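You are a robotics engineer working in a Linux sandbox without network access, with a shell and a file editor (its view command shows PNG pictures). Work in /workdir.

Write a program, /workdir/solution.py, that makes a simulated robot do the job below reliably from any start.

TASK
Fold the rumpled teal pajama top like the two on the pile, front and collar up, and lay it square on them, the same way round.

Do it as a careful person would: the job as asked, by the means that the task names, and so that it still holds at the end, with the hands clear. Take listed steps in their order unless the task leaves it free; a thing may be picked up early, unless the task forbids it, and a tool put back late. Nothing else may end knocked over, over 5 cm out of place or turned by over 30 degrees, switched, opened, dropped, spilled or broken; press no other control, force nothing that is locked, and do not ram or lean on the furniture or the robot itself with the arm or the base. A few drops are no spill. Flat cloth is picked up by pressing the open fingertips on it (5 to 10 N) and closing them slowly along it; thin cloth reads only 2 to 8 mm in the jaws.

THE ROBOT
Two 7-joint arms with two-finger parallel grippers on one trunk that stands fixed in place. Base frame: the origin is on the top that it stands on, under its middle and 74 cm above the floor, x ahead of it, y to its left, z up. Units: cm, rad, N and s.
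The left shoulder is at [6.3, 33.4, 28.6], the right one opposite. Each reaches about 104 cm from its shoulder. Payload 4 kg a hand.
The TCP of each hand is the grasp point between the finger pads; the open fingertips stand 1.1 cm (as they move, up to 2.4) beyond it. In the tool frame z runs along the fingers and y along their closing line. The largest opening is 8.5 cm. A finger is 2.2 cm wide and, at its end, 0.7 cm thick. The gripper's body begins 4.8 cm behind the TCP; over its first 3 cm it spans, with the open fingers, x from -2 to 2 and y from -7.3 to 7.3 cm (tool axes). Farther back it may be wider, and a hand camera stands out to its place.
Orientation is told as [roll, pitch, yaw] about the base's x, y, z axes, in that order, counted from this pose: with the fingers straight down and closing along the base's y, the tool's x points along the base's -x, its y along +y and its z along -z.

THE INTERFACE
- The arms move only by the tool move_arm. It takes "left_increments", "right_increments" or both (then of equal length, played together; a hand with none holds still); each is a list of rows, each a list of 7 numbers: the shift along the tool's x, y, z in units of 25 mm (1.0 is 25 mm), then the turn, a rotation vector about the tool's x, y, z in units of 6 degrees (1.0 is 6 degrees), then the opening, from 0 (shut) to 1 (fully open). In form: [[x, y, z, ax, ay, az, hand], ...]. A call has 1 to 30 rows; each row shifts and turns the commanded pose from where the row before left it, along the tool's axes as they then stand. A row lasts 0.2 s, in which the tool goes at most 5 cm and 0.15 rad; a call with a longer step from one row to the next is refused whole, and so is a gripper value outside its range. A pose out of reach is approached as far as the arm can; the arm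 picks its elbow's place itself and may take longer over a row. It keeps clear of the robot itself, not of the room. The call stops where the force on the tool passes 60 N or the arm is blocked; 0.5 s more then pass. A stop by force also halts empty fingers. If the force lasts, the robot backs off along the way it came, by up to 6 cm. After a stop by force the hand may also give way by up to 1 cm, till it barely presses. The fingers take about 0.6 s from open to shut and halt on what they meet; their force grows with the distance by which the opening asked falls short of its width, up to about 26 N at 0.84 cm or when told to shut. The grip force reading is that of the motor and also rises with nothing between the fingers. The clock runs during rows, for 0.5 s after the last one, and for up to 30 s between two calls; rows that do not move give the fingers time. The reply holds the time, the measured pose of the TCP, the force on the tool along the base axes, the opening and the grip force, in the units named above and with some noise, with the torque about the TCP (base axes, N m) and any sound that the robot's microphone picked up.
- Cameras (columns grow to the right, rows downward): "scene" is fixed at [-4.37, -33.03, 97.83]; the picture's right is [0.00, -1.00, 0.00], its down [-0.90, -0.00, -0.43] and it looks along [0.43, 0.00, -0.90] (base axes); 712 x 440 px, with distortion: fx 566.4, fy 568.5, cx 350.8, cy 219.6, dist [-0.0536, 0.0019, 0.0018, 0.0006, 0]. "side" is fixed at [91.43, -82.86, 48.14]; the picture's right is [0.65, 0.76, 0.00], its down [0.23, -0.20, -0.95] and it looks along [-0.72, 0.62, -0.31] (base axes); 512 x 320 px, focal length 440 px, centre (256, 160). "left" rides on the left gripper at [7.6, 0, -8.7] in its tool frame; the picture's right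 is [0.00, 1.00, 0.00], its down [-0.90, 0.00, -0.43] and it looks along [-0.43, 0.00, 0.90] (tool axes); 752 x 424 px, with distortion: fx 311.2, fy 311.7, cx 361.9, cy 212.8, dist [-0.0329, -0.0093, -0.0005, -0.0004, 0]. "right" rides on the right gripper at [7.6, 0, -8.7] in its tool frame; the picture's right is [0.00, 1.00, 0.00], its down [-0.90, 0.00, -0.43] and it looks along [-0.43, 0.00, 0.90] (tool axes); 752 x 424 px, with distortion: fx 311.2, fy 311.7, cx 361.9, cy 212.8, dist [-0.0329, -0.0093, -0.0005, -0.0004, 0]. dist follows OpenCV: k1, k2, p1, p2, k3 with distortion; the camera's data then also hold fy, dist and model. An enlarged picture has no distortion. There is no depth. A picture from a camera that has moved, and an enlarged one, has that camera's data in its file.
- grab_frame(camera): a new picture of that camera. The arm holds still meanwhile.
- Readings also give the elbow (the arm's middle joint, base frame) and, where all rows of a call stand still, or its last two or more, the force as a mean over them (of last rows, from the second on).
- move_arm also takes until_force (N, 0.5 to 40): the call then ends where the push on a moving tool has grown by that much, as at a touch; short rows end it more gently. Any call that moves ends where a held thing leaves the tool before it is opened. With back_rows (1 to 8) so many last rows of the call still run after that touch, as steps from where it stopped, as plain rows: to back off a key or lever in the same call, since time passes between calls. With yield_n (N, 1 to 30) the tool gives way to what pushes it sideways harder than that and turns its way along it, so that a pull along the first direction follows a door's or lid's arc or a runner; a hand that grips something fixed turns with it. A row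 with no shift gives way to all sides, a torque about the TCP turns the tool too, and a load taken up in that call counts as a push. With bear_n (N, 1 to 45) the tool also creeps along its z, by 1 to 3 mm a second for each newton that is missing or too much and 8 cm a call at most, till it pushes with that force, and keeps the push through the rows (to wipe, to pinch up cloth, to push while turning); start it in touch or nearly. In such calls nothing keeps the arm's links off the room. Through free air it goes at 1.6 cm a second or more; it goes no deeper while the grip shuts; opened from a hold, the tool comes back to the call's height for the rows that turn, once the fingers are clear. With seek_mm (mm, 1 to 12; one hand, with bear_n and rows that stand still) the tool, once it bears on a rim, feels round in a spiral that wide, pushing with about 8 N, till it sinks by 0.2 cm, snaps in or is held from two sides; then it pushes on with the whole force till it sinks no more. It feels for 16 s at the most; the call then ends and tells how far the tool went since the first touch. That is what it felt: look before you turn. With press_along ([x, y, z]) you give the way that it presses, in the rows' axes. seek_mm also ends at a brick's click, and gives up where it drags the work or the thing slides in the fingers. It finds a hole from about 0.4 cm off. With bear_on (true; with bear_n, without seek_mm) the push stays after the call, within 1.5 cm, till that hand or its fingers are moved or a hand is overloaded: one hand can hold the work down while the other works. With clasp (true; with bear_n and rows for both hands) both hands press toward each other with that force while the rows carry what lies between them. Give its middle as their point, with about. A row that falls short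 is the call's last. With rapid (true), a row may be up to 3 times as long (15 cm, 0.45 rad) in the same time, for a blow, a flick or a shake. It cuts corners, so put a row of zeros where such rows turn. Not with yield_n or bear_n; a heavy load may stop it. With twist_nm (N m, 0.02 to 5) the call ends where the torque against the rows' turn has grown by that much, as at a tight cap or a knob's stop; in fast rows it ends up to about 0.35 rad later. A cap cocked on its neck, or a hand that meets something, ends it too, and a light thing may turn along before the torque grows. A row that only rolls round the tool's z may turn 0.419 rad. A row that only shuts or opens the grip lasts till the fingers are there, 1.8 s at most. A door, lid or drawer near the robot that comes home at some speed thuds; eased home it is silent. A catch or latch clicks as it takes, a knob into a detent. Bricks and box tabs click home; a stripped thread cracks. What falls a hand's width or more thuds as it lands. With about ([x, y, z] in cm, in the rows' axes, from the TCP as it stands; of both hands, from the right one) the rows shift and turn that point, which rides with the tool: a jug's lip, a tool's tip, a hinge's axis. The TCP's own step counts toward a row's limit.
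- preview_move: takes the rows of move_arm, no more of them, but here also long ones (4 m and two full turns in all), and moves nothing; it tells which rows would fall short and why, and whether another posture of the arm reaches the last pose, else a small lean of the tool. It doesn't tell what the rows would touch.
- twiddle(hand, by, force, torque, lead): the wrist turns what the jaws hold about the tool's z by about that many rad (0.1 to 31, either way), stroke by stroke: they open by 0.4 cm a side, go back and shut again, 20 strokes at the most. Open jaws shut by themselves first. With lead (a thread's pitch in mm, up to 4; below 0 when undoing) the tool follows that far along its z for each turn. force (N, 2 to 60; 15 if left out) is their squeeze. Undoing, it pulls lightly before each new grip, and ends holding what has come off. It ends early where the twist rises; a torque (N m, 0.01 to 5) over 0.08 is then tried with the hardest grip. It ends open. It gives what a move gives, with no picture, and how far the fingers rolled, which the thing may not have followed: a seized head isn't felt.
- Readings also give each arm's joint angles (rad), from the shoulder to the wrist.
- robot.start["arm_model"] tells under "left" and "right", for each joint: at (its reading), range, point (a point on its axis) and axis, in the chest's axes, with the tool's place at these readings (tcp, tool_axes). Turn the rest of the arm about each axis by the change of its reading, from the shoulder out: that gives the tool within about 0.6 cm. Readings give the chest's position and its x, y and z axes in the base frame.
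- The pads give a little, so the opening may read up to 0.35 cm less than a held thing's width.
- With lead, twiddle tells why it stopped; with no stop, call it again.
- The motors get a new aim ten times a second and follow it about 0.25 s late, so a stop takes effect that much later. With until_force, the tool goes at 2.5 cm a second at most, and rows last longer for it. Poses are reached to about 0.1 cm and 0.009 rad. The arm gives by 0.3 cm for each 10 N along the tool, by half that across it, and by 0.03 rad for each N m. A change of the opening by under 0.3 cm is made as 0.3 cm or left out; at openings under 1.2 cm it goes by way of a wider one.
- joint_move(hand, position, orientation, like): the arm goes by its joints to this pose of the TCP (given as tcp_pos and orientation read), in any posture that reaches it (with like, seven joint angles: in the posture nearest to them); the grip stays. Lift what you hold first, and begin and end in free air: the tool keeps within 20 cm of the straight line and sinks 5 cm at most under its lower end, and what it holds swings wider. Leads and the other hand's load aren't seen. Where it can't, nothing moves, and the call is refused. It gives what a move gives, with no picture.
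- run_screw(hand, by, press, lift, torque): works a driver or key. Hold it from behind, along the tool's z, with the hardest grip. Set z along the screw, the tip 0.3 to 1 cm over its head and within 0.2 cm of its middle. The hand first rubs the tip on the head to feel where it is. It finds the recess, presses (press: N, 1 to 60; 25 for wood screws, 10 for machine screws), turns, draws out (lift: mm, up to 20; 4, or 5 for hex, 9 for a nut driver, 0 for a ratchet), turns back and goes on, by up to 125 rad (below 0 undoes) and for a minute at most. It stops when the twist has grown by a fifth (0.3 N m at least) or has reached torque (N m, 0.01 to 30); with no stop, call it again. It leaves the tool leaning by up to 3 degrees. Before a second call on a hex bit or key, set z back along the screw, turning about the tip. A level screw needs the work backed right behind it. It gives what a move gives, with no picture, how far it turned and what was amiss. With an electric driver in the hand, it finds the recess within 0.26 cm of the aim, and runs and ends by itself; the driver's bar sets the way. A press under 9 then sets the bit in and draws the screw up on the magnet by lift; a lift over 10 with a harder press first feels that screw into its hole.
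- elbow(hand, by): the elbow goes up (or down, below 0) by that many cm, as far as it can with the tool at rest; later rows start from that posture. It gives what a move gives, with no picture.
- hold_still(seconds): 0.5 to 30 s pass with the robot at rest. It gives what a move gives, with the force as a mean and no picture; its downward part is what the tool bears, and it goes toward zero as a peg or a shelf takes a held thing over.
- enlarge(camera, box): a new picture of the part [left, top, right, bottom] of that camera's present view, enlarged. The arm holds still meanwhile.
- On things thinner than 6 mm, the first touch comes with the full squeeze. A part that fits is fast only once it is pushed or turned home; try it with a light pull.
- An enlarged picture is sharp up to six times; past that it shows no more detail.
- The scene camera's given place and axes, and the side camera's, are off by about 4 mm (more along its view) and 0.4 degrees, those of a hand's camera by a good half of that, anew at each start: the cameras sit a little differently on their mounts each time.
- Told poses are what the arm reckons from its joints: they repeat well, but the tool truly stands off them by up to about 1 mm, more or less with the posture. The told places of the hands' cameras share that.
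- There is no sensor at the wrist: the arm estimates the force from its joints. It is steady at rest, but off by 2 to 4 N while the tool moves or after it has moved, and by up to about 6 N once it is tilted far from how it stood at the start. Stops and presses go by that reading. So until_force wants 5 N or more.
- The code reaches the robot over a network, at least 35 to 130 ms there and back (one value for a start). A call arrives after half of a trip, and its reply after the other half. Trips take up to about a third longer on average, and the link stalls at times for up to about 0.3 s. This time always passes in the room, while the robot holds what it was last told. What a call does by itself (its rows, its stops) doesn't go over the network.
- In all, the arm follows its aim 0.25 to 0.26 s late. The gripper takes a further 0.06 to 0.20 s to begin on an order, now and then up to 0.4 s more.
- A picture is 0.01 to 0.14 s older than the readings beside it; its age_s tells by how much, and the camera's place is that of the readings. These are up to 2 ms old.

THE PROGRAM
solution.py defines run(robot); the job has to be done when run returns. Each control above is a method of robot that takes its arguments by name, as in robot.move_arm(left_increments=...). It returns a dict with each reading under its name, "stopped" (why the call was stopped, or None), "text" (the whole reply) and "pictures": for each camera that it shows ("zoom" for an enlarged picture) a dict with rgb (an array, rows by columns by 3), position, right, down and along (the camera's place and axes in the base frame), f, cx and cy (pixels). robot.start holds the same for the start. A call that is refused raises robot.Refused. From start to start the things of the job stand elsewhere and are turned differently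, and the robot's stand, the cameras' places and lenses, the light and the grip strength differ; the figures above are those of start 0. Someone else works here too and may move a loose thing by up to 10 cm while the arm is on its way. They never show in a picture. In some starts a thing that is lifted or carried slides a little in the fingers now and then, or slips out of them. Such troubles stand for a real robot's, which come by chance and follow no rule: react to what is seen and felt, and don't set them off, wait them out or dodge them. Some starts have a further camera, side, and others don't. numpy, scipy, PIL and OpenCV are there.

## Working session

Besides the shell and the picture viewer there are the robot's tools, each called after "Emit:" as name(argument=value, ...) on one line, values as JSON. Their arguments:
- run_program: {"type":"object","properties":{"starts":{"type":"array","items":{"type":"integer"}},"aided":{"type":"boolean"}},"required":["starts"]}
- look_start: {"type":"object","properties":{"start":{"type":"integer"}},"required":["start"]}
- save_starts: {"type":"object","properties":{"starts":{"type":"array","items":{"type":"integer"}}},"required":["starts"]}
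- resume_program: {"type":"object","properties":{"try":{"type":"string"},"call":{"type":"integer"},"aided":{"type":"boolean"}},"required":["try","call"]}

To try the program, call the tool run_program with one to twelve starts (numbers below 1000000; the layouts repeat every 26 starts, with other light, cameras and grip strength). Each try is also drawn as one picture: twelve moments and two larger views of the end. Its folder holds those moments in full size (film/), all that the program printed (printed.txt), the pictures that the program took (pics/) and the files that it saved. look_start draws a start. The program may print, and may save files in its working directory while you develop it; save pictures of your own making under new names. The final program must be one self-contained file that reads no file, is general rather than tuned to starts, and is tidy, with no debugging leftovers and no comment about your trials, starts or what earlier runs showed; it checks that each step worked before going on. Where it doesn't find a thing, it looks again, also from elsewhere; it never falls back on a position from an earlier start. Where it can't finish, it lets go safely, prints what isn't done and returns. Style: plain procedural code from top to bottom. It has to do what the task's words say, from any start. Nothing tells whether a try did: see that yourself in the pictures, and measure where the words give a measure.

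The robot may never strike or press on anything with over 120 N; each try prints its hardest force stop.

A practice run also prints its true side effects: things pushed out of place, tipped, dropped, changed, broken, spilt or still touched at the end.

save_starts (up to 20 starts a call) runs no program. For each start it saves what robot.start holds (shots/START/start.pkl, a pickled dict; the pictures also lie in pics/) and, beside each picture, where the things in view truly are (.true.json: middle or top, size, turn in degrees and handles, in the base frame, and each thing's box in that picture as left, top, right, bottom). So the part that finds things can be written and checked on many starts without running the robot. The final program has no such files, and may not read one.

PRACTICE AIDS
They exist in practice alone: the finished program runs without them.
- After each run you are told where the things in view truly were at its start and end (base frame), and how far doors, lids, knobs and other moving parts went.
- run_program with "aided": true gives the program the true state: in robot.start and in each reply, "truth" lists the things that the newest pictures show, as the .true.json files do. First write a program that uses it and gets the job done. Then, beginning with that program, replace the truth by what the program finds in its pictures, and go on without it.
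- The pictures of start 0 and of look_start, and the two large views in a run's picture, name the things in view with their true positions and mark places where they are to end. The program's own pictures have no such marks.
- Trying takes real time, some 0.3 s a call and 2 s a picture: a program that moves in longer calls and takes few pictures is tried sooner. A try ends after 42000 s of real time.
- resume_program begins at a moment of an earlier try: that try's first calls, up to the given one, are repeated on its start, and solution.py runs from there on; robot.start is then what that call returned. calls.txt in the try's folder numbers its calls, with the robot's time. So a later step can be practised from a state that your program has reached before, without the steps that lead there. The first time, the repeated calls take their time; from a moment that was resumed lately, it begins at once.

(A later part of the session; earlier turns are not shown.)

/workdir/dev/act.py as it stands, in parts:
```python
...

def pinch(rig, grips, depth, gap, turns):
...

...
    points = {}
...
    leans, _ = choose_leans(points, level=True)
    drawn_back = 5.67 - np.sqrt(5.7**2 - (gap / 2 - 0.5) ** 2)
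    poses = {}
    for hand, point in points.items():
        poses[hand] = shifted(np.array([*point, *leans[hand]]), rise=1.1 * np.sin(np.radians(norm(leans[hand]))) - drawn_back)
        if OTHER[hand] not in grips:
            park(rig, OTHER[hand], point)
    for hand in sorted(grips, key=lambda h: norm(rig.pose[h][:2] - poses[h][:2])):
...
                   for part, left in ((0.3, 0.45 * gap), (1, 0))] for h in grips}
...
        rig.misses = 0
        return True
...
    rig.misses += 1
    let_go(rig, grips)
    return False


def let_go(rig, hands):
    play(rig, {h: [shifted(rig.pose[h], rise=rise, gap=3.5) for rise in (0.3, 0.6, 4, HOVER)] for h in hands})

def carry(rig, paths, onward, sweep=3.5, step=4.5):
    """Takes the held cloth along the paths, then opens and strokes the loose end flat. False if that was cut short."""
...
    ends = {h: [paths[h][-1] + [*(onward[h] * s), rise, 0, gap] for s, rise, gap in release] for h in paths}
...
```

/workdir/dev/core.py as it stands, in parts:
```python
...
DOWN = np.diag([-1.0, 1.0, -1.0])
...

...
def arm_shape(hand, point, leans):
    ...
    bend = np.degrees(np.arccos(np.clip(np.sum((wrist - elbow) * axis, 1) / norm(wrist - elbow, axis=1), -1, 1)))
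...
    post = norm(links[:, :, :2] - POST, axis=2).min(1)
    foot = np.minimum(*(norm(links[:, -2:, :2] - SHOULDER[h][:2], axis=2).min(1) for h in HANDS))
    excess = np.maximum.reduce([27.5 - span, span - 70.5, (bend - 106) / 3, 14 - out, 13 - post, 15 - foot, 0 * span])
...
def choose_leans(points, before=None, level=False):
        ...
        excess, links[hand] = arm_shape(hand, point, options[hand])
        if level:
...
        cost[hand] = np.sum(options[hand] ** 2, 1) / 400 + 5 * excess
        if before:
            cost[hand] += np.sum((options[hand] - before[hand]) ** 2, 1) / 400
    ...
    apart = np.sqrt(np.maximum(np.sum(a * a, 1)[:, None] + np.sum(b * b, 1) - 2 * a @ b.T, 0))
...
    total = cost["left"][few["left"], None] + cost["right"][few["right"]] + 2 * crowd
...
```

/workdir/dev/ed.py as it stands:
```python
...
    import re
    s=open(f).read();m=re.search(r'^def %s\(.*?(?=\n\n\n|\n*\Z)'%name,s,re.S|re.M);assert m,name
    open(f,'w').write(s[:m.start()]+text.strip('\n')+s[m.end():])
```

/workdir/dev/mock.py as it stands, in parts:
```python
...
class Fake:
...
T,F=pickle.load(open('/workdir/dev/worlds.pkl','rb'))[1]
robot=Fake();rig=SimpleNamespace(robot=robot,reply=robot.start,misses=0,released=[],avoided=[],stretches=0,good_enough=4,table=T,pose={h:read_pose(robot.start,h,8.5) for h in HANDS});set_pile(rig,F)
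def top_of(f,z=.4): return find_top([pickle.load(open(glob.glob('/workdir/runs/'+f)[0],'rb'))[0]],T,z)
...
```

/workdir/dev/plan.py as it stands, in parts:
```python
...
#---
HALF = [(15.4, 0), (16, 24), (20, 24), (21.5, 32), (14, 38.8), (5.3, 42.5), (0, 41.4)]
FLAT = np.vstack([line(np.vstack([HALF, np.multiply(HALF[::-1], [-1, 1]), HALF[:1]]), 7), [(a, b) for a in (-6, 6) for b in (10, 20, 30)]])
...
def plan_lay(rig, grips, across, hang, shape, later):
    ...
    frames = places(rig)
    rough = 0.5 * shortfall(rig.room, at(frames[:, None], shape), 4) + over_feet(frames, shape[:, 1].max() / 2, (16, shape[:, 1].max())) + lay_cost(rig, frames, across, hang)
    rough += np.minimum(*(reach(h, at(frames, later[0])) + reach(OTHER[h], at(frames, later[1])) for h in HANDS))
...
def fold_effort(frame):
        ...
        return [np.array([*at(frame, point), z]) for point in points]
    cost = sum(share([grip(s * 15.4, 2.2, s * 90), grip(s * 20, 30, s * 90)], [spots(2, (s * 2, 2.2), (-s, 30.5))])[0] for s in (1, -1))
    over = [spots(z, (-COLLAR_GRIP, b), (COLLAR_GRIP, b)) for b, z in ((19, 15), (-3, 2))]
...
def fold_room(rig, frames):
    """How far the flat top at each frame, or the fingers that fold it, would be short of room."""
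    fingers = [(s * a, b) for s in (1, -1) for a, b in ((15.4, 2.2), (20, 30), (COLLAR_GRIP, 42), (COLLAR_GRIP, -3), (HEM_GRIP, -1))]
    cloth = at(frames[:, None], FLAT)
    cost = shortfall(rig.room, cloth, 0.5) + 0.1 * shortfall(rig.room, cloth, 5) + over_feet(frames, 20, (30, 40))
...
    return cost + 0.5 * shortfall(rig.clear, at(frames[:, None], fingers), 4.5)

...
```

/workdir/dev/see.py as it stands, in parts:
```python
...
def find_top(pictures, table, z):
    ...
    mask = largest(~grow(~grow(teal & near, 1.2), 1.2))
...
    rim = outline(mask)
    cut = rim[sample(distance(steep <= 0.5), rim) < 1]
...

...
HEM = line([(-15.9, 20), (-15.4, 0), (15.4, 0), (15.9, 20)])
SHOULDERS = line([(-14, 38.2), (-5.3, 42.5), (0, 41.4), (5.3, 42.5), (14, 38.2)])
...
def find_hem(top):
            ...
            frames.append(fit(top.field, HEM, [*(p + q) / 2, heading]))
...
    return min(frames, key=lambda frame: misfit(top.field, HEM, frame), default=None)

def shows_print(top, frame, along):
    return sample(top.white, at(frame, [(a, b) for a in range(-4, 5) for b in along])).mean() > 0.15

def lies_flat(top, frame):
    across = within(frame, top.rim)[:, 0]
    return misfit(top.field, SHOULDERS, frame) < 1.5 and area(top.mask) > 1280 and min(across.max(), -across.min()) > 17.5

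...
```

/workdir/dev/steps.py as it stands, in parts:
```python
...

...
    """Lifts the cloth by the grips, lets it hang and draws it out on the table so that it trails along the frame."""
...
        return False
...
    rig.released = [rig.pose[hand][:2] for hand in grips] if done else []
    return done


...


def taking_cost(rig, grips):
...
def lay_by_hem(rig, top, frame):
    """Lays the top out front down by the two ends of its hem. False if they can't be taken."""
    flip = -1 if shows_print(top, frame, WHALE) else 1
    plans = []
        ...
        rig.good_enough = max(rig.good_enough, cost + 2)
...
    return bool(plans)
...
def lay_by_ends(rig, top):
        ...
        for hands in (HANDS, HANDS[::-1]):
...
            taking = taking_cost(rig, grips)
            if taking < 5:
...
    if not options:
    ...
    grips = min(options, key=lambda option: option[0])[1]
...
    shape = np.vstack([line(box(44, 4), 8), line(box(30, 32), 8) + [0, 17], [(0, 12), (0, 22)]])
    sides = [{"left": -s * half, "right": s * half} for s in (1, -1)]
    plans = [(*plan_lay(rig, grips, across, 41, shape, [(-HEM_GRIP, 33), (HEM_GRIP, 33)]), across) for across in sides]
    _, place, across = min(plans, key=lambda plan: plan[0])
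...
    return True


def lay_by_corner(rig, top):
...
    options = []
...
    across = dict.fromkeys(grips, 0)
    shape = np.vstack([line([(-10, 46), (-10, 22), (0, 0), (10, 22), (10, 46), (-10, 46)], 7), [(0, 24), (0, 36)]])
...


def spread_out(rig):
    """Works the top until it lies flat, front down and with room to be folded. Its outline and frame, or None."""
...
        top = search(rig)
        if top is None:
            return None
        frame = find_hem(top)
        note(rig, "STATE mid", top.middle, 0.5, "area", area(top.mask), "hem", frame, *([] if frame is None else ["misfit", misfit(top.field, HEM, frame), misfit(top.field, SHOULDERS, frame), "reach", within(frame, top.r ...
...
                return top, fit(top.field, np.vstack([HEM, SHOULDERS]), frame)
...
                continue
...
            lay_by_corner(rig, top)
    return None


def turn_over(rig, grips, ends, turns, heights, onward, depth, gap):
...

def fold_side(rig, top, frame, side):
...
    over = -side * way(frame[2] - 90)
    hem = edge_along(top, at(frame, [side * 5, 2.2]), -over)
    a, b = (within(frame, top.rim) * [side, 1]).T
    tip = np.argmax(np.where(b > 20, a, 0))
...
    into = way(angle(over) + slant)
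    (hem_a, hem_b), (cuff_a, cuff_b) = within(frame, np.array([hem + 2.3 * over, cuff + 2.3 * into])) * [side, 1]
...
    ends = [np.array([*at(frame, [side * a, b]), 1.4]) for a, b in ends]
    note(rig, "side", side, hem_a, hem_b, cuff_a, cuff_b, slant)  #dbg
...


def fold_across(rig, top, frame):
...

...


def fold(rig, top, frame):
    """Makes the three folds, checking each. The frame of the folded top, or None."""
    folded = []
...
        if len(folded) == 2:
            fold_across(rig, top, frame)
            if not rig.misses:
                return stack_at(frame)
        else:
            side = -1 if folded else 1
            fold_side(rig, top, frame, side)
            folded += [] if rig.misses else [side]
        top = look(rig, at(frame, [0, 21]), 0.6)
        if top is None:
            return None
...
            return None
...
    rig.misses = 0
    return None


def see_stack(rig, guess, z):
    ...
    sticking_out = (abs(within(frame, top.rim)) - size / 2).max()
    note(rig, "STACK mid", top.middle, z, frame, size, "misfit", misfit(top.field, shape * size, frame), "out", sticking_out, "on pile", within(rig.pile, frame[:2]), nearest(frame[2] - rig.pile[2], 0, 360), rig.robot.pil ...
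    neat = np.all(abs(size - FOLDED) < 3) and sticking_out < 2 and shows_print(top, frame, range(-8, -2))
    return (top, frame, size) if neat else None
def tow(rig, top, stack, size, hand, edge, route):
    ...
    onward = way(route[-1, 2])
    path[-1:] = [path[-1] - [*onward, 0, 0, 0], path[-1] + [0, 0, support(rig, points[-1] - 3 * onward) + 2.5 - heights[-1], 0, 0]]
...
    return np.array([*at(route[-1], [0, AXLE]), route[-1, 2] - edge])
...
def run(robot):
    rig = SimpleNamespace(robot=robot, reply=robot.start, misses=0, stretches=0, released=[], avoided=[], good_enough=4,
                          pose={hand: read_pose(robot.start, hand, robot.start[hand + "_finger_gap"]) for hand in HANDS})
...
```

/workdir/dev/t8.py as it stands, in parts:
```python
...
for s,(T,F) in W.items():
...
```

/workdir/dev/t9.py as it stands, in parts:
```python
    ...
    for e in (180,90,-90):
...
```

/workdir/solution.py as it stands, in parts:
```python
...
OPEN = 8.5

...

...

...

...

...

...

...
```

View /tmp/b.jpg

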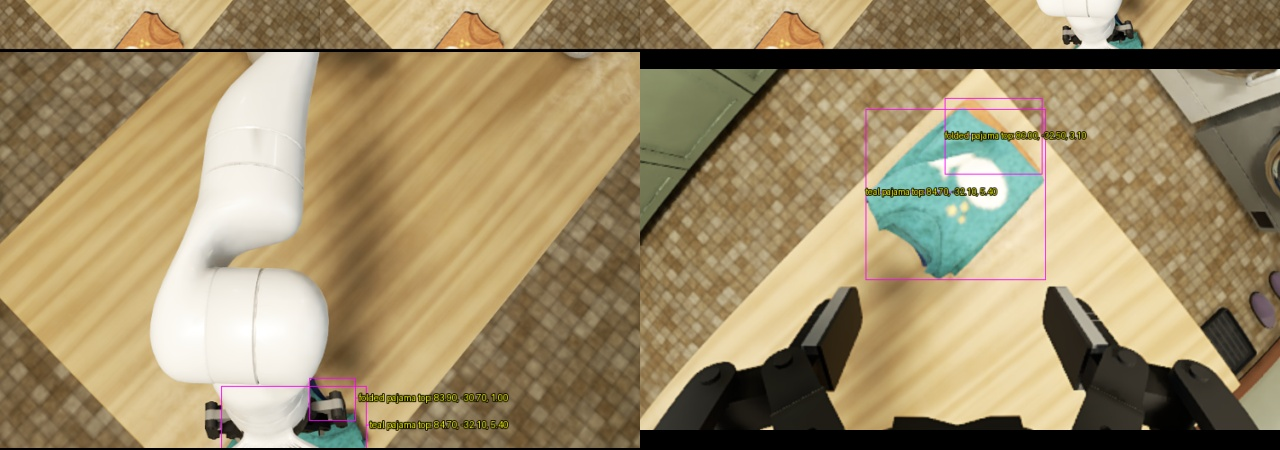

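```bash
cd /workdir/dev; python3 - <<'E'
def sub(f,*pairs):
    s=open(f).read()
    for a,b in pairs:
        assert s.count(a)==1,(f,s.count(a),a)
        s=s.replace(a,b)
    open(f,'w').write(s)
import builtins;builtins.sub=sub
open('/workdir/dev/ed.py','w').write('''def sub(f,*pairs):
    s=open(f).read()
    for a,b in pairs:
        assert s.count(a)==1,(f,s.count(a),a)
        s=s.replace(a,b)
    open(f,'w').write(s)
def swap(f,name,text):
    import re
    s=open(f).read();m=re.search(r'^def %s\\(.*?(?=\\n\\n\\n|\\n*\\Z)'%name,s,re.S|re.M);assert m,name
    open(f,'w').write(s[:m.start()]+text.strip('\\n')+s[m.end():])
''')
from ed import swap
sub('core.py',
('''    links = [elbow + (wrist - elbow) * t for t in (0, 0.33, 0.67, 1)] + [point[..., :3] - axis * t for t in (23, 13)]
    links = np.stack(links, 1)''','''    links = [elbow + (SHOULDER[hand] - elbow) * t for t in (0.67, 0.33)] + [elbow + (wrist - elbow) * t for t in (0, 0.33, 0.67, 1)]
    links = np.stack(links + [point[..., :3] - axis * t for t in (23, 13)], 1)'''),
("links[:, 4:, :2]","links[:, -2:, :2]"),
('''        cost[hand] = np.sum(options[hand] ** 2, 1) / 400 + 5 * excess
''','''        if level:
            links[hand] = np.hstack([links[hand], arm_shape(hand, point[:3] + [0, 0, HOVER], options[hand])[1]])
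        cost[hand] = np.sum(options[hand] ** 2, 1) / 400 + 5 * excess
'''),
('''    crowd = np.maximum(19 - apart.reshape(len(few["left"]), 6, -1, 6).min((1, 3)), 0)''',
'''    count = links["left"].shape[1]
    crowd = np.maximum(18 - apart.reshape(len(few["left"]), count, -1, count).min((1, 3)), 0)'''),
("OPEN = 8.5","OPEN, HOVER = 8.5, 11"),
("[:100]","[:80]"))
swap('act.py','pinch','''
def pinch(rig, grips, depth, gap, turns):
    """Takes up the cloth at grips (point, direction). True if every hand then holds it.

    With a depth, one finger presses that far inside an edge and the other sweeps the edge up. Without, both close on the point."""
    lead = gap / 2 if depth else 0
    points = {}
    for hand, (point, into) in grips.items():
        z = support(rig, point + into * depth) + 0.12 - 0.1 * min(rig.misses, 2)
        points[hand] = np.array([*(point + into * (depth - lead)), z, finger_yaw(hand, point, into, turns[hand]), gap])
    leans, _ = choose_leans(points, level=True)
    drawn_back = 5.67 - np.sqrt(5.7**2 - (gap / 2 - 0.5) ** 2)
    poses = {}
    for hand, point in points.items():
        poses[hand] = shifted(np.array([*point, *leans[hand]]), rise=1.1 * np.sin(np.radians(norm(leans[hand]))) - drawn_back)
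        if OTHER[hand] not in grips:
            park(rig, OTHER[hand], point)
    for hand in sorted(grips, key=lambda h: norm(rig.pose[h][:2] - poses[h][:2])):
        swing(rig, hand, shifted(poses[hand], rise=HOVER))
    down = {h: [shifted(poses[h], rise=rise) for rise in (6.5, 1.6, 0.7, 0)] for h in grips}
    closing = {h: [shifted(poses[h], grips[h][1] * lead * part, drawn_back * part, left)
                   for part, left in ((0.3, 0.45 * gap), (1, 0))] for h in grips}
    if play(rig, down) and play(rig, closing) and all(holds(rig, hand) for hand in grips):
        rig.misses = 0
        return True
    note(rig, "MISS", [rig.reply[h + "_finger_gap"] for h in grips])  #dbg
    rig.misses += 1
    let_go(rig, grips)
    return False
''')
sub('act.py',
('''    release = ((0.3, 0, 1.5), (1, 0, 2.5), (1 + sweep / 2, 0, 2.5), (1 + sweep, 0.2, 2.5), (2 + sweep, 4, 2.5), (2 + sweep, 12, 2.5))''',
'''    release = ((0.3, 0, 1.5), (1, 0, 2.5), (1 + sweep / 2, 0, 2.5), (1 + sweep, 0.2, 2.5), (1 + 1.3 * sweep, 4, 2.5), (1 + 1.3 * sweep, HOVER, 2.5))'''),
("(0.3, 0.6, 4, 13)","(0.3, 0.6, 4, HOVER)"))
sub('see.py',
('''    white = (steep > 0.5) & ~teal & (colour[..., 2] > colour[..., 0] - 0.1) & (colour[..., 1] > 4.6)
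''','''    white = mask & (steep > 0.5) & ~teal & (colour[..., 0] > np.median(colour[core][:, 0]) + 0.35)
'''),
('''    frames = [frame for frame in frames if misfit(top.field, HEM, frame) < 0.8]
''','''    frames = [frame for frame in frames if misfit(top.field, HEM, frame) < 0.8 and within(frame, top.rim)[:, 1].min() > -2.5]
'''),
("misfit(top.field, SHOULDERS, frame) < 1.3 and area(top.mask) > 1280 and min(across.max(), -across.min()) > 19",
 "misfit(top.field, SHOULDERS, frame) < 1.5 and area(top.mask) > 1280 and min(across.max(), -across.min()) > 17.5"))
swap('steps.py','lay','''
def lay(rig, grips, frame, across, hang, depth):
    """Lifts the cloth by the grips, lets it hang and draws it out on the table so that it trails along the frame."""
    paths, turn = lay_paths({hand: point + into * depth for hand, (point, into) in grips.items()}, frame, across, hang)
    closing = frame[2] + (90 if len(grips) == 1 else 0)
    turns = {hand: nearest(closing - angle(grips[hand][1]), turn) for hand in grips}
    note(rig, "lay", {h: g[0] for h, g in grips.items()}, frame, list(across.values()), hang, "turn", np.array(list(turns.values())))  #dbg
    if not pinch(rig, grips, depth, 3, turns):
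        return False
    paths = {h: [np.array([*point[:3], rig.pose[h][3] + turns[h] * point[3], 0]) for point in paths[h]] for h in grips}
    done = carry(rig, paths, dict.fromkeys(grips, -way(frame[2])), 3.5 if depth else 0)
    rig.expected = at(frame, [0, 20]) if done else np.mean([rig.pose[hand][:2] for hand in grips], 0)
    rig.released = [rig.pose[hand][:2] for hand in grips] if done else []
    return done


def corner_grip(top, corner):
    """The grip that closes across the cloth a little way in from a corner."""
    into = inward(top, corner)[0]
    return corner + 2.2 * into, way(angle(into) + 90)
''')
sub('steps.py',
("lay(rig, grips, place, across, 43, 2.3, 3)","lay(rig, grips, place, across, 43, 2.3)"),
("grips = {hand: (p, inward(top, p)[0]) for hand, p in zip(hands, pair)}","grips = {hand: corner_grip(top, p) for hand, p in zip(hands, pair)}"),
("options.append((taking - norm(pair[0] - pair[1]) + 15 * sum(inward(top, p)[1] for p in pair), grips))",
 "options.append((taking - norm(pair[0] - pair[1]) + sum(15 * inward(top, p)[1] - 3 * cuff_likeness(top, p) for p in pair), grips))"),
('''half = min(norm(grips["left"][0] - grips["right"][0]) - 2, 44) / 2''','''half = min(norm(grips["left"][0] - grips["right"][0]) + 2.5, 44.5) / 2'''),
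("plan_lay(rig, grips, across, 36, shape","plan_lay(rig, grips, across, 41, shape"),
('''    note(rig, "ends", plans)  #dbg
''',''),
('''    lay(rig, grips, place, across, 36, 2.6, 3.3)
''','''    rig.stretches += lay(rig, grips, place, across, 41, 0)
'''))
swap('steps.py','lay_by_corner','''
def lay_by_corner(rig, top):
    """Lifts the top by its most pointed corner and trails it out, which untwists it and brings another corner to the far end."""
    options = []
    for corner in corners(top):
        pointed = 0.5 * norm(corner - top.middle) - 25 * inward(top, corner)[1] + 8 * cuff_likeness(top, corner)
        taking, hand = min((taking_cost(rig, {hand: corner_grip(top, corner)}), hand) for hand in HANDS)
        options.append((taking - pointed + 12 * (not is_fresh(rig, corner)), {hand: corner_grip(top, corner)}))
    grips = sorted(options, key=lambda option: option[0])[rig.misses // 2 % len(options)][1]
    across = dict.fromkeys(grips, 0)
    shape = np.vstack([line([(-10, 46), (-10, 22), (0, 0), (10, 22), (10, 46), (-10, 46)], 7), [(0, 24), (0, 36)]])
    _, place = plan_lay(rig, grips, across, 53, shape, [(0, -2), (0, 47)])
    lay(rig, grips, place, across, 53, 0)
    rig.stretches = 0
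''')
swap('steps.py','spread_out','''
def spread_out(rig):
    """Works the top until it lies flat, front down and with room to be folded. Its outline and frame, or None."""
    for _ in range(14):
        top = search(rig)
        if top is None:
            return None
        frame = find_hem(top)
        note(rig, "STATE mid", top.middle, 0.5, "area", area(top.mask), "hem", frame, *([] if frame is None else ["misfit", misfit(top.field, HEM, frame), misfit(top.field, SHOULDERS, frame), "reach", within(frame, top.rim)[:, 0].min(), within(frame, top.rim)[:, 0].max(), "print", shows_print(top, frame, WHALE), "work", work_cost(rig, frame)]))  #dbg
        if frame is not None and rig.misses < 3:
            if lies_flat(top, frame) and not shows_print(top, frame, WHALE) and work_cost(rig, frame) < rig.good_enough:
                return top, fit(top.field, np.vstack([HEM, SHOULDERS]), frame)
            if lay_by_hem(rig, top, frame):
                continue
        opening_up = rig.stretches == 0 or rig.stretches < 3 and area(top.mask) > 780
        if not (opening_up and rig.misses < 3 and lay_by_ends(rig, top)):
            lay_by_corner(rig, top)
    return None
''')
sub('steps.py',("shows_print(top, frame, (23, 24, 25))","shows_print(top, frame, WHALE)"),
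("misses=0, released=[], good_enough=4,","misses=0, stretches=0, released=[], avoided=[], good_enough=4,"))
sub('see.py',("HEM = line(","WHALE = range(22, 28)\nHEM = line("))
swap('steps.py','fold_side','''
def fold_side(rig, top, frame, side):
    """Folds one side and its sleeve over the back, by the hem's corner and the sleeve's end."""
    over = -side * way(frame[2] - 90)
    hem = edge_along(top, at(frame, [side * 5, 2.2]), -over)
    a, b = (within(frame, top.rim) * [side, 1]).T
    tip = np.argmax(np.where(b > 20, a, 0))
    cuff = edge_along(top, at(frame, [side * 5, np.clip(b[tip] - 2, 29, 32)]), -over)
    most = np.clip(12 * (a[tip] - 20), 0, 35)
    slant = np.clip(nearest(angle(inward(top, cuff, 2.3)[0]) - angle(over), 0, 360), -most, most)
    into = way(angle(over) + slant)
    (hem_a, hem_b), (cuff_a, cuff_b) = within(frame, np.array([hem + 2.3 * over, cuff + 2.3 * into])) * [side, 1]
    ends = [(2 * FOLD_LINE - hem_a, hem_b), (max(2 * FOLD_LINE + 1 - cuff_a, -2.5), cuff_b + 0.5)]
    ends = [np.array([*at(frame, [side * a, b]), 1.4]) for a, b in ends]
    note(rig, "side", side, hem_a, hem_b, cuff_a, cuff_b, slant)  #dbg
    return turn_over(rig, [(hem, over), (cuff, into)], ends, (0, -2 * slant), (3.5, 0.6 * (cuff_a - FOLD_LINE) + 1), over, 2.3, 3)
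''')
swap('steps.py','body_shape','''
def side_edge(side, folded):
    return line([(side * FOLD_LINE, 38), (side * FOLD_LINE, 1)] if side in folded else [(side * 15.9, 20), (side * 15.4, 1)])
''')
swap('steps.py','fold','''
def fold(rig, top, frame):
    """Makes the three folds, checking each. The frame of the folded top, or None."""
    folded = []
    while rig.misses < 3:
        if len(folded) == 2:
            fold_across(rig, top, frame)
            if not rig.misses:
                return stack_at(frame)
        else:
            side = -1 if folded else 1
            fold_side(rig, top, frame, side)
            folded += [] if rig.misses else [side]
        top = look(rig, at(frame, [0, 21]), 0.6)
        if top is None:
            return None
        edges = [side_edge(side, folded) for side in (1, -1) if folded != [side]]
        frame = fit(top.field, np.vstack(edges + [line([(-8, 0), (8, 0)]), SHOULDERS[abs(SHOULDERS[:, 0]) < 7]]), frame)
        note(rig, "FOLDED mid", top.middle, 0.6, folded, frame, *[-sample(top.field, at(frame, side_edge(s, folded)))[::9] for s in (1, -1)])  #dbg
        if max(misfit(top.field, side_edge(side, folded), frame) for side in (1, -1)) > 1.2:
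            return None
    rig.avoided.append(frame)
    rig.misses = 0
    return None
''')
sub('steps.py',
('''note(rig, "STACK", frame, size,''','''note(rig, "STACK mid", top.middle, z, frame, size,'''),
('''"guess", guess, "misfit"''','''"misfit"'''),
("support(rig, points[-1] - 3 * onward) + 2 - heights[-1], 0, 0]]\n    carry(rig, {hand: path}, {hand: onward}, 1)",
 "support(rig, points[-1] - 3 * onward) + 2.5 - heights[-1], 0, 0]]\n    carry(rig, {hand: path}, {hand: onward}, 0)"),
("[a, -0.7]","[a, -1]"))
sub('plan.py',
('''    cost = shortfall(rig.room, cloth, 0.5) + 0.1 * shortfall(rig.room, cloth, 5) + over_feet(frames, 20, (30, 40))
''','''    cost = shortfall(rig.room, cloth, 0.5) + 0.1 * shortfall(rig.room, cloth, 5) + over_feet(frames, 20, (30, 40))
    for failed in rig.avoided:
        cost += 3 * (norm(frames[:, :2] - failed[:2], axis=1) + abs(nearest(frames[:, 2] - failed[2], 0, 360)) / 4 < 12)
'''),
("grip(s * 22, 29, s * 60)], [spots(2, (s * 2, 2.2), (-s * 3, 30.5))]","grip(s * 20, 30, s * 90)], [spots(2, (s * 2, 2.2), (-s, 30.5))]"),
("(20, 24), (23.5, 31), (14, 38.2)","(20, 24), (21.5, 32), (14, 38.8)"),
("(15.4, 2.2), (22, 29), (COLLAR","(15.4, 2.2), (20, 30), (COLLAR"),
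("over_feet(frames, hang / 2, (16, hang))","over_feet(frames, shape[:, 1].max() / 2, (16, shape[:, 1].max()))"))
sub('mock.py',("released=[],","released=[],avoided=[],stretches=0,"),("fr=fit(t.field,body_shape(fo),fr);print(fr,misfit(t.field,body_shape(fo),fr))","pass"))
sub('t8.py',("SimpleNamespace(table=T)","SimpleNamespace(table=T,avoided=[])"))
E
python3 mock.py | cut -c1-200; cat > t12.py <<'E'
from mock import *
W=pickle.load(open('worlds.pkl','rb'))
import re
for s in (0,1,4):
    L=open(f'../runs/020_start{s}/log.txt').read().split('\n');P=[]
    for l in L:
        m=re.match(r'#(\d+) pic (p\d+) (\w+)',l)
        if m: P.append(pickle.load(open(f'../runs/020_start{s}/{m[2]}_{m[3]}.pkl','rb'))[0]);k=m[1]
        elif l.startswith('>>'):
            if 'STATE' in l and 'misfit' in l:
                t=find_top(P,W[s][0],.4);fr=find_hem(t);print(s,k,fr,fr is not None and sample(t.white, at(fr, [(a, b) for a in range(-4, 5) for b in WHALE])).mean())
            P=[]
print(fold_effort(np.array([22.1,-18.3,20.5])))
E
python3 t12.py; python3 t8.py | cut -c1-110
```

```text
>> lay {'right': array([ 61.2, -58.8])} [  45.   -5. -110.] [0] 53 turn [14.]
== corner None 0.8s 55 rows
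>> lay {'left': array([ 26.2, -12.3]), 'right': array([ 66.8, -23.9])} [  63.  -23. -180.] [22.25, -22.25] 41 turn [-90.8 -60.4]
== ends True 1.6s 55 rows
009_start18/p02* [ 62.  -13.6 159.6] 1170.6666666666667 0.3141783 4.0 True False 4.507821840115945
009_start21/p02* None 970.5555555555555
009_start27/p05* [ 64.3 -17.8 160.3] 1243.3333333333333 0.15181448 3.3558588 True False 4.758725721003851
009_start33/p05* [ 57.5 -17.6 158.2] 981.5555555555555 0.12108964 4.0 False False 4.582818436392909
010_start18/p03* [ 24.2  -2.6 -29.5] 1327.6666666666667 0.22550626 1.2721344 False True 4.806152755597
>> hem option ('right', 'left') -1 0.0 2.5 [ 28.  14. -60.]
>> lay {'right': array([ 57.6, -26.5]), 'left': array([66.9, -0.9])} [ 28.  14. -60.] [13.872, -13.872] 43 turn [-39.6 -39.6]
== hem True 3.3s 52 rows
>> side 1 13.6 2.2 20.77 29.86 -22.08
== side True 0.1s 28 rows
>> side -1 13.4 2.2 18.23 28.25 -19.01
== side True 0.1s 22 rows
== cross True 0.1s 29 rows
>> STACK mid [31.6 -7.7] 1.5 [ 31.4  -7.5 152.1] [19.1 20.3] misfit 0.37135893 out 0.88 on pile [-19.9  54.2] 16.08 None
== tow [ 84.2 -30.9 136. ] 0.0s 65 rows
[ 91.3 -37.7  17.7 226.    2.5  35.    0. ] [-0.  -9.8]
0 89 [32.8 16.3 -0.2] 0.0
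0 98 [32.3 16.1  0. ] 0.0
0 112 [ 45.1  31.8 248.4] 0.24363159247136923
1 83 [ 32.7 -29.5  -0.4] 0.033751807223308464
1 96 [ 27.2  15.8 -59.7] 0.0
1 109 [ 27.4  15.4 -60.3] 0.0
4 64 [35.8 -5.7 -1.7] 0.05684008324165067
4 77 [ 22.1 -18.3  20.6] 0.0
4.2067517717646705
0 1 cost 2.5 [  44.4   32.3 -100. ] room 0.0 fold 0.9 lay 0.6 tow 2.6 ('right', 180) [260.  334.7 334.7 290.7 
0 -1 cost 2.3 [  51.1   30.  -120. ] room 0.0 fold 1.9 lay 0.3 tow 1.7 ('right', 180) [240.  289.9 289.9 289.9
10 1 cost 2.0 [ 40.   42.3 -90. ] room 0.0 fold 1.2 lay 0.6 tow 1.6 ('left', 180) [270.  317.3 317.3 287.1 287
10 -1 cost 2.4 [ 40.   40.3 -90. ] room 0.0 fold 1.2 lay 1.1 tow 1.7 ('left', 180) [270.  322.9 322.9 288.  28
1 1 cost 2.3 [ 26.9  16.  -60. ] room 0.0 fold 1.1 lay 1.0 tow 1.7 ('right', 180) [300.  326.3 326.3 326.3 326
1 -1 cost 3.0 [ 40.  -30.3  90. ] room 0.0 fold 1.1 lay 0.5 tow 3.1 ('right', 180) [450.  447.1 447.1 330.3 33
2 1 cost 8.4 [  -8.9   24.  -120. ] room 0.4 fold 3.7 lay 3.3 tow 5.8 ('left', 180) [240.  346.6 346.6 412.5 4
2 -1 cost 7.8 [  -8.9   24.  -120. ] room 0.4 fold 3.7 lay 2.3 tow 5.8 ('left', 180) [240.  346.6 346.6 412.5 
14 1 cost 9.7 [ 10.2  -4.5 -40. ] room 2.2 fold 2.8 lay 1.8 tow 4.3 ('left', -90) [ 50.  -52.6 -52.6  17.5  17
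14 -1 cost 9.3 [  -2.5   25.8 -130. ] room 0.7 fold 6.0 lay 1.6 tow 5.8 ('right', 180) [230.  321.3 321.3 380.
5 1 cost 6.6 [ 27.6 -16.3  80. ] room 0.4 fold 5.8 lay 1.1 tow 3.4 ('left', 180) [440.  456.8 456.8 339.5 339.
5 -1 cost 7.2 [ 30.  -20.3  90. ] room 0.4 fold 6.3 lay 0.9 tow 3.9 ('left', 180) [450.  458.  458.  349.7 349
4 1 cost 2.9 [ 22.    5.1 -30. ] room 0.0 fold 0.7 lay 0.9 tow 3.1 ('left', 180) [330.  360.1 360.1 360.3 360.
4 -1 cost 2.9 [ 53.1 -28.  120. ] room 0.1 fold 0.8 lay 0.2 tow 3.1 ('left', -90) [210.   80.6  80.6  80.6  80
23 1 cost 2.9 [ 42.4 -30.3 100. ] room 0.0 fold 1.6 lay 0.6 tow 2.7 ('left', -90) [190.  104.5 104.5  90.9  90
23 -1 cost 2.8 [ 42.4 -30.3 100. ] room 0.0 fold 1.6 lay 0.3 tow 2.7 ('left', -90) [190.  104.5 104.5  90.9  9
24 1 cost 9.5 [-22.4 -14.3  80. ] room 0.5 fold 7.4 lay 1.5 tow 5.9 ('right', -90) [170.  339.1 339.1 450.5 45
24 -1 cost 11.2 [-22.4 -36.3  80. ] room 0.6 fold 10.8 lay 0.8 tow 5.9 ('right', -90) [170.   92.   92.   24.5
15 1 cost 3.6 [ 40.   38.3 -90. ] room 0.0 fold 1.2 lay 0.4 tow 3.9 ('left', -90) [  0.    1.9   1.9 114.1 114
15 -1 cost 3.8 [ 40.   38.3 -90. ] room 0.0 fold 1.2 lay 0.8 tow 3.9 ('left', -90) [  0.    1.9   1.9 114.1 11
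25 1 cost 3.3 [21.8 -2.8 20. ] room 0.0 fold 0.6 lay 0.8 tow 3.7 ('left', -90) [110.   41.4  41.4 119.  119.  
25 -1 cost 2.6 [ 59.5  -9.8 130. ] room 0.0 fold 0.6 lay 0.2 tow 3.2 ('left', -90) [220.  108.6 108.6 136.3 13
6 1 cost 7.2 [ 27.6 -22.3  80. ] room 0.4 fold 3.5 lay 0.8 tow 6.1 ('right', 180) [440.  532.7 532.7 532.7 532
6 -1 cost 7.0 [  54.3    0.  -180. ] room 0.4 fold 5.4 lay 0.0 tow 4.9 ('right', 180) [180.  200.  200.  127.3
```

View /tmp/a.jpg

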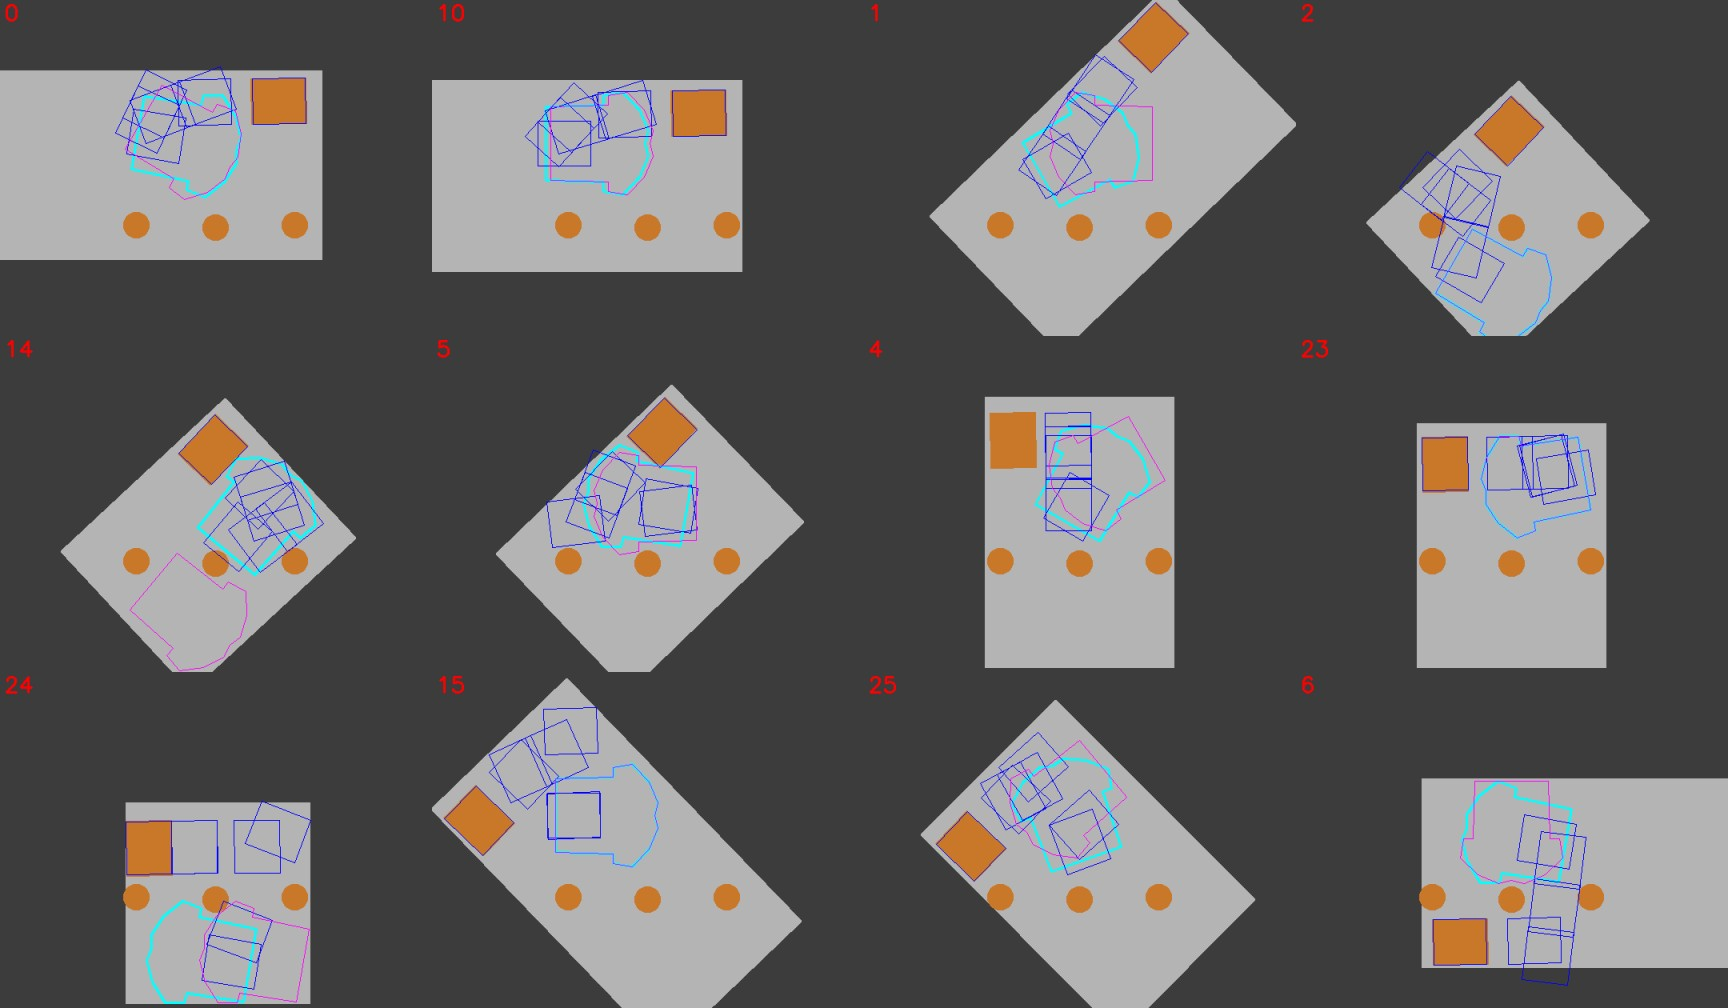

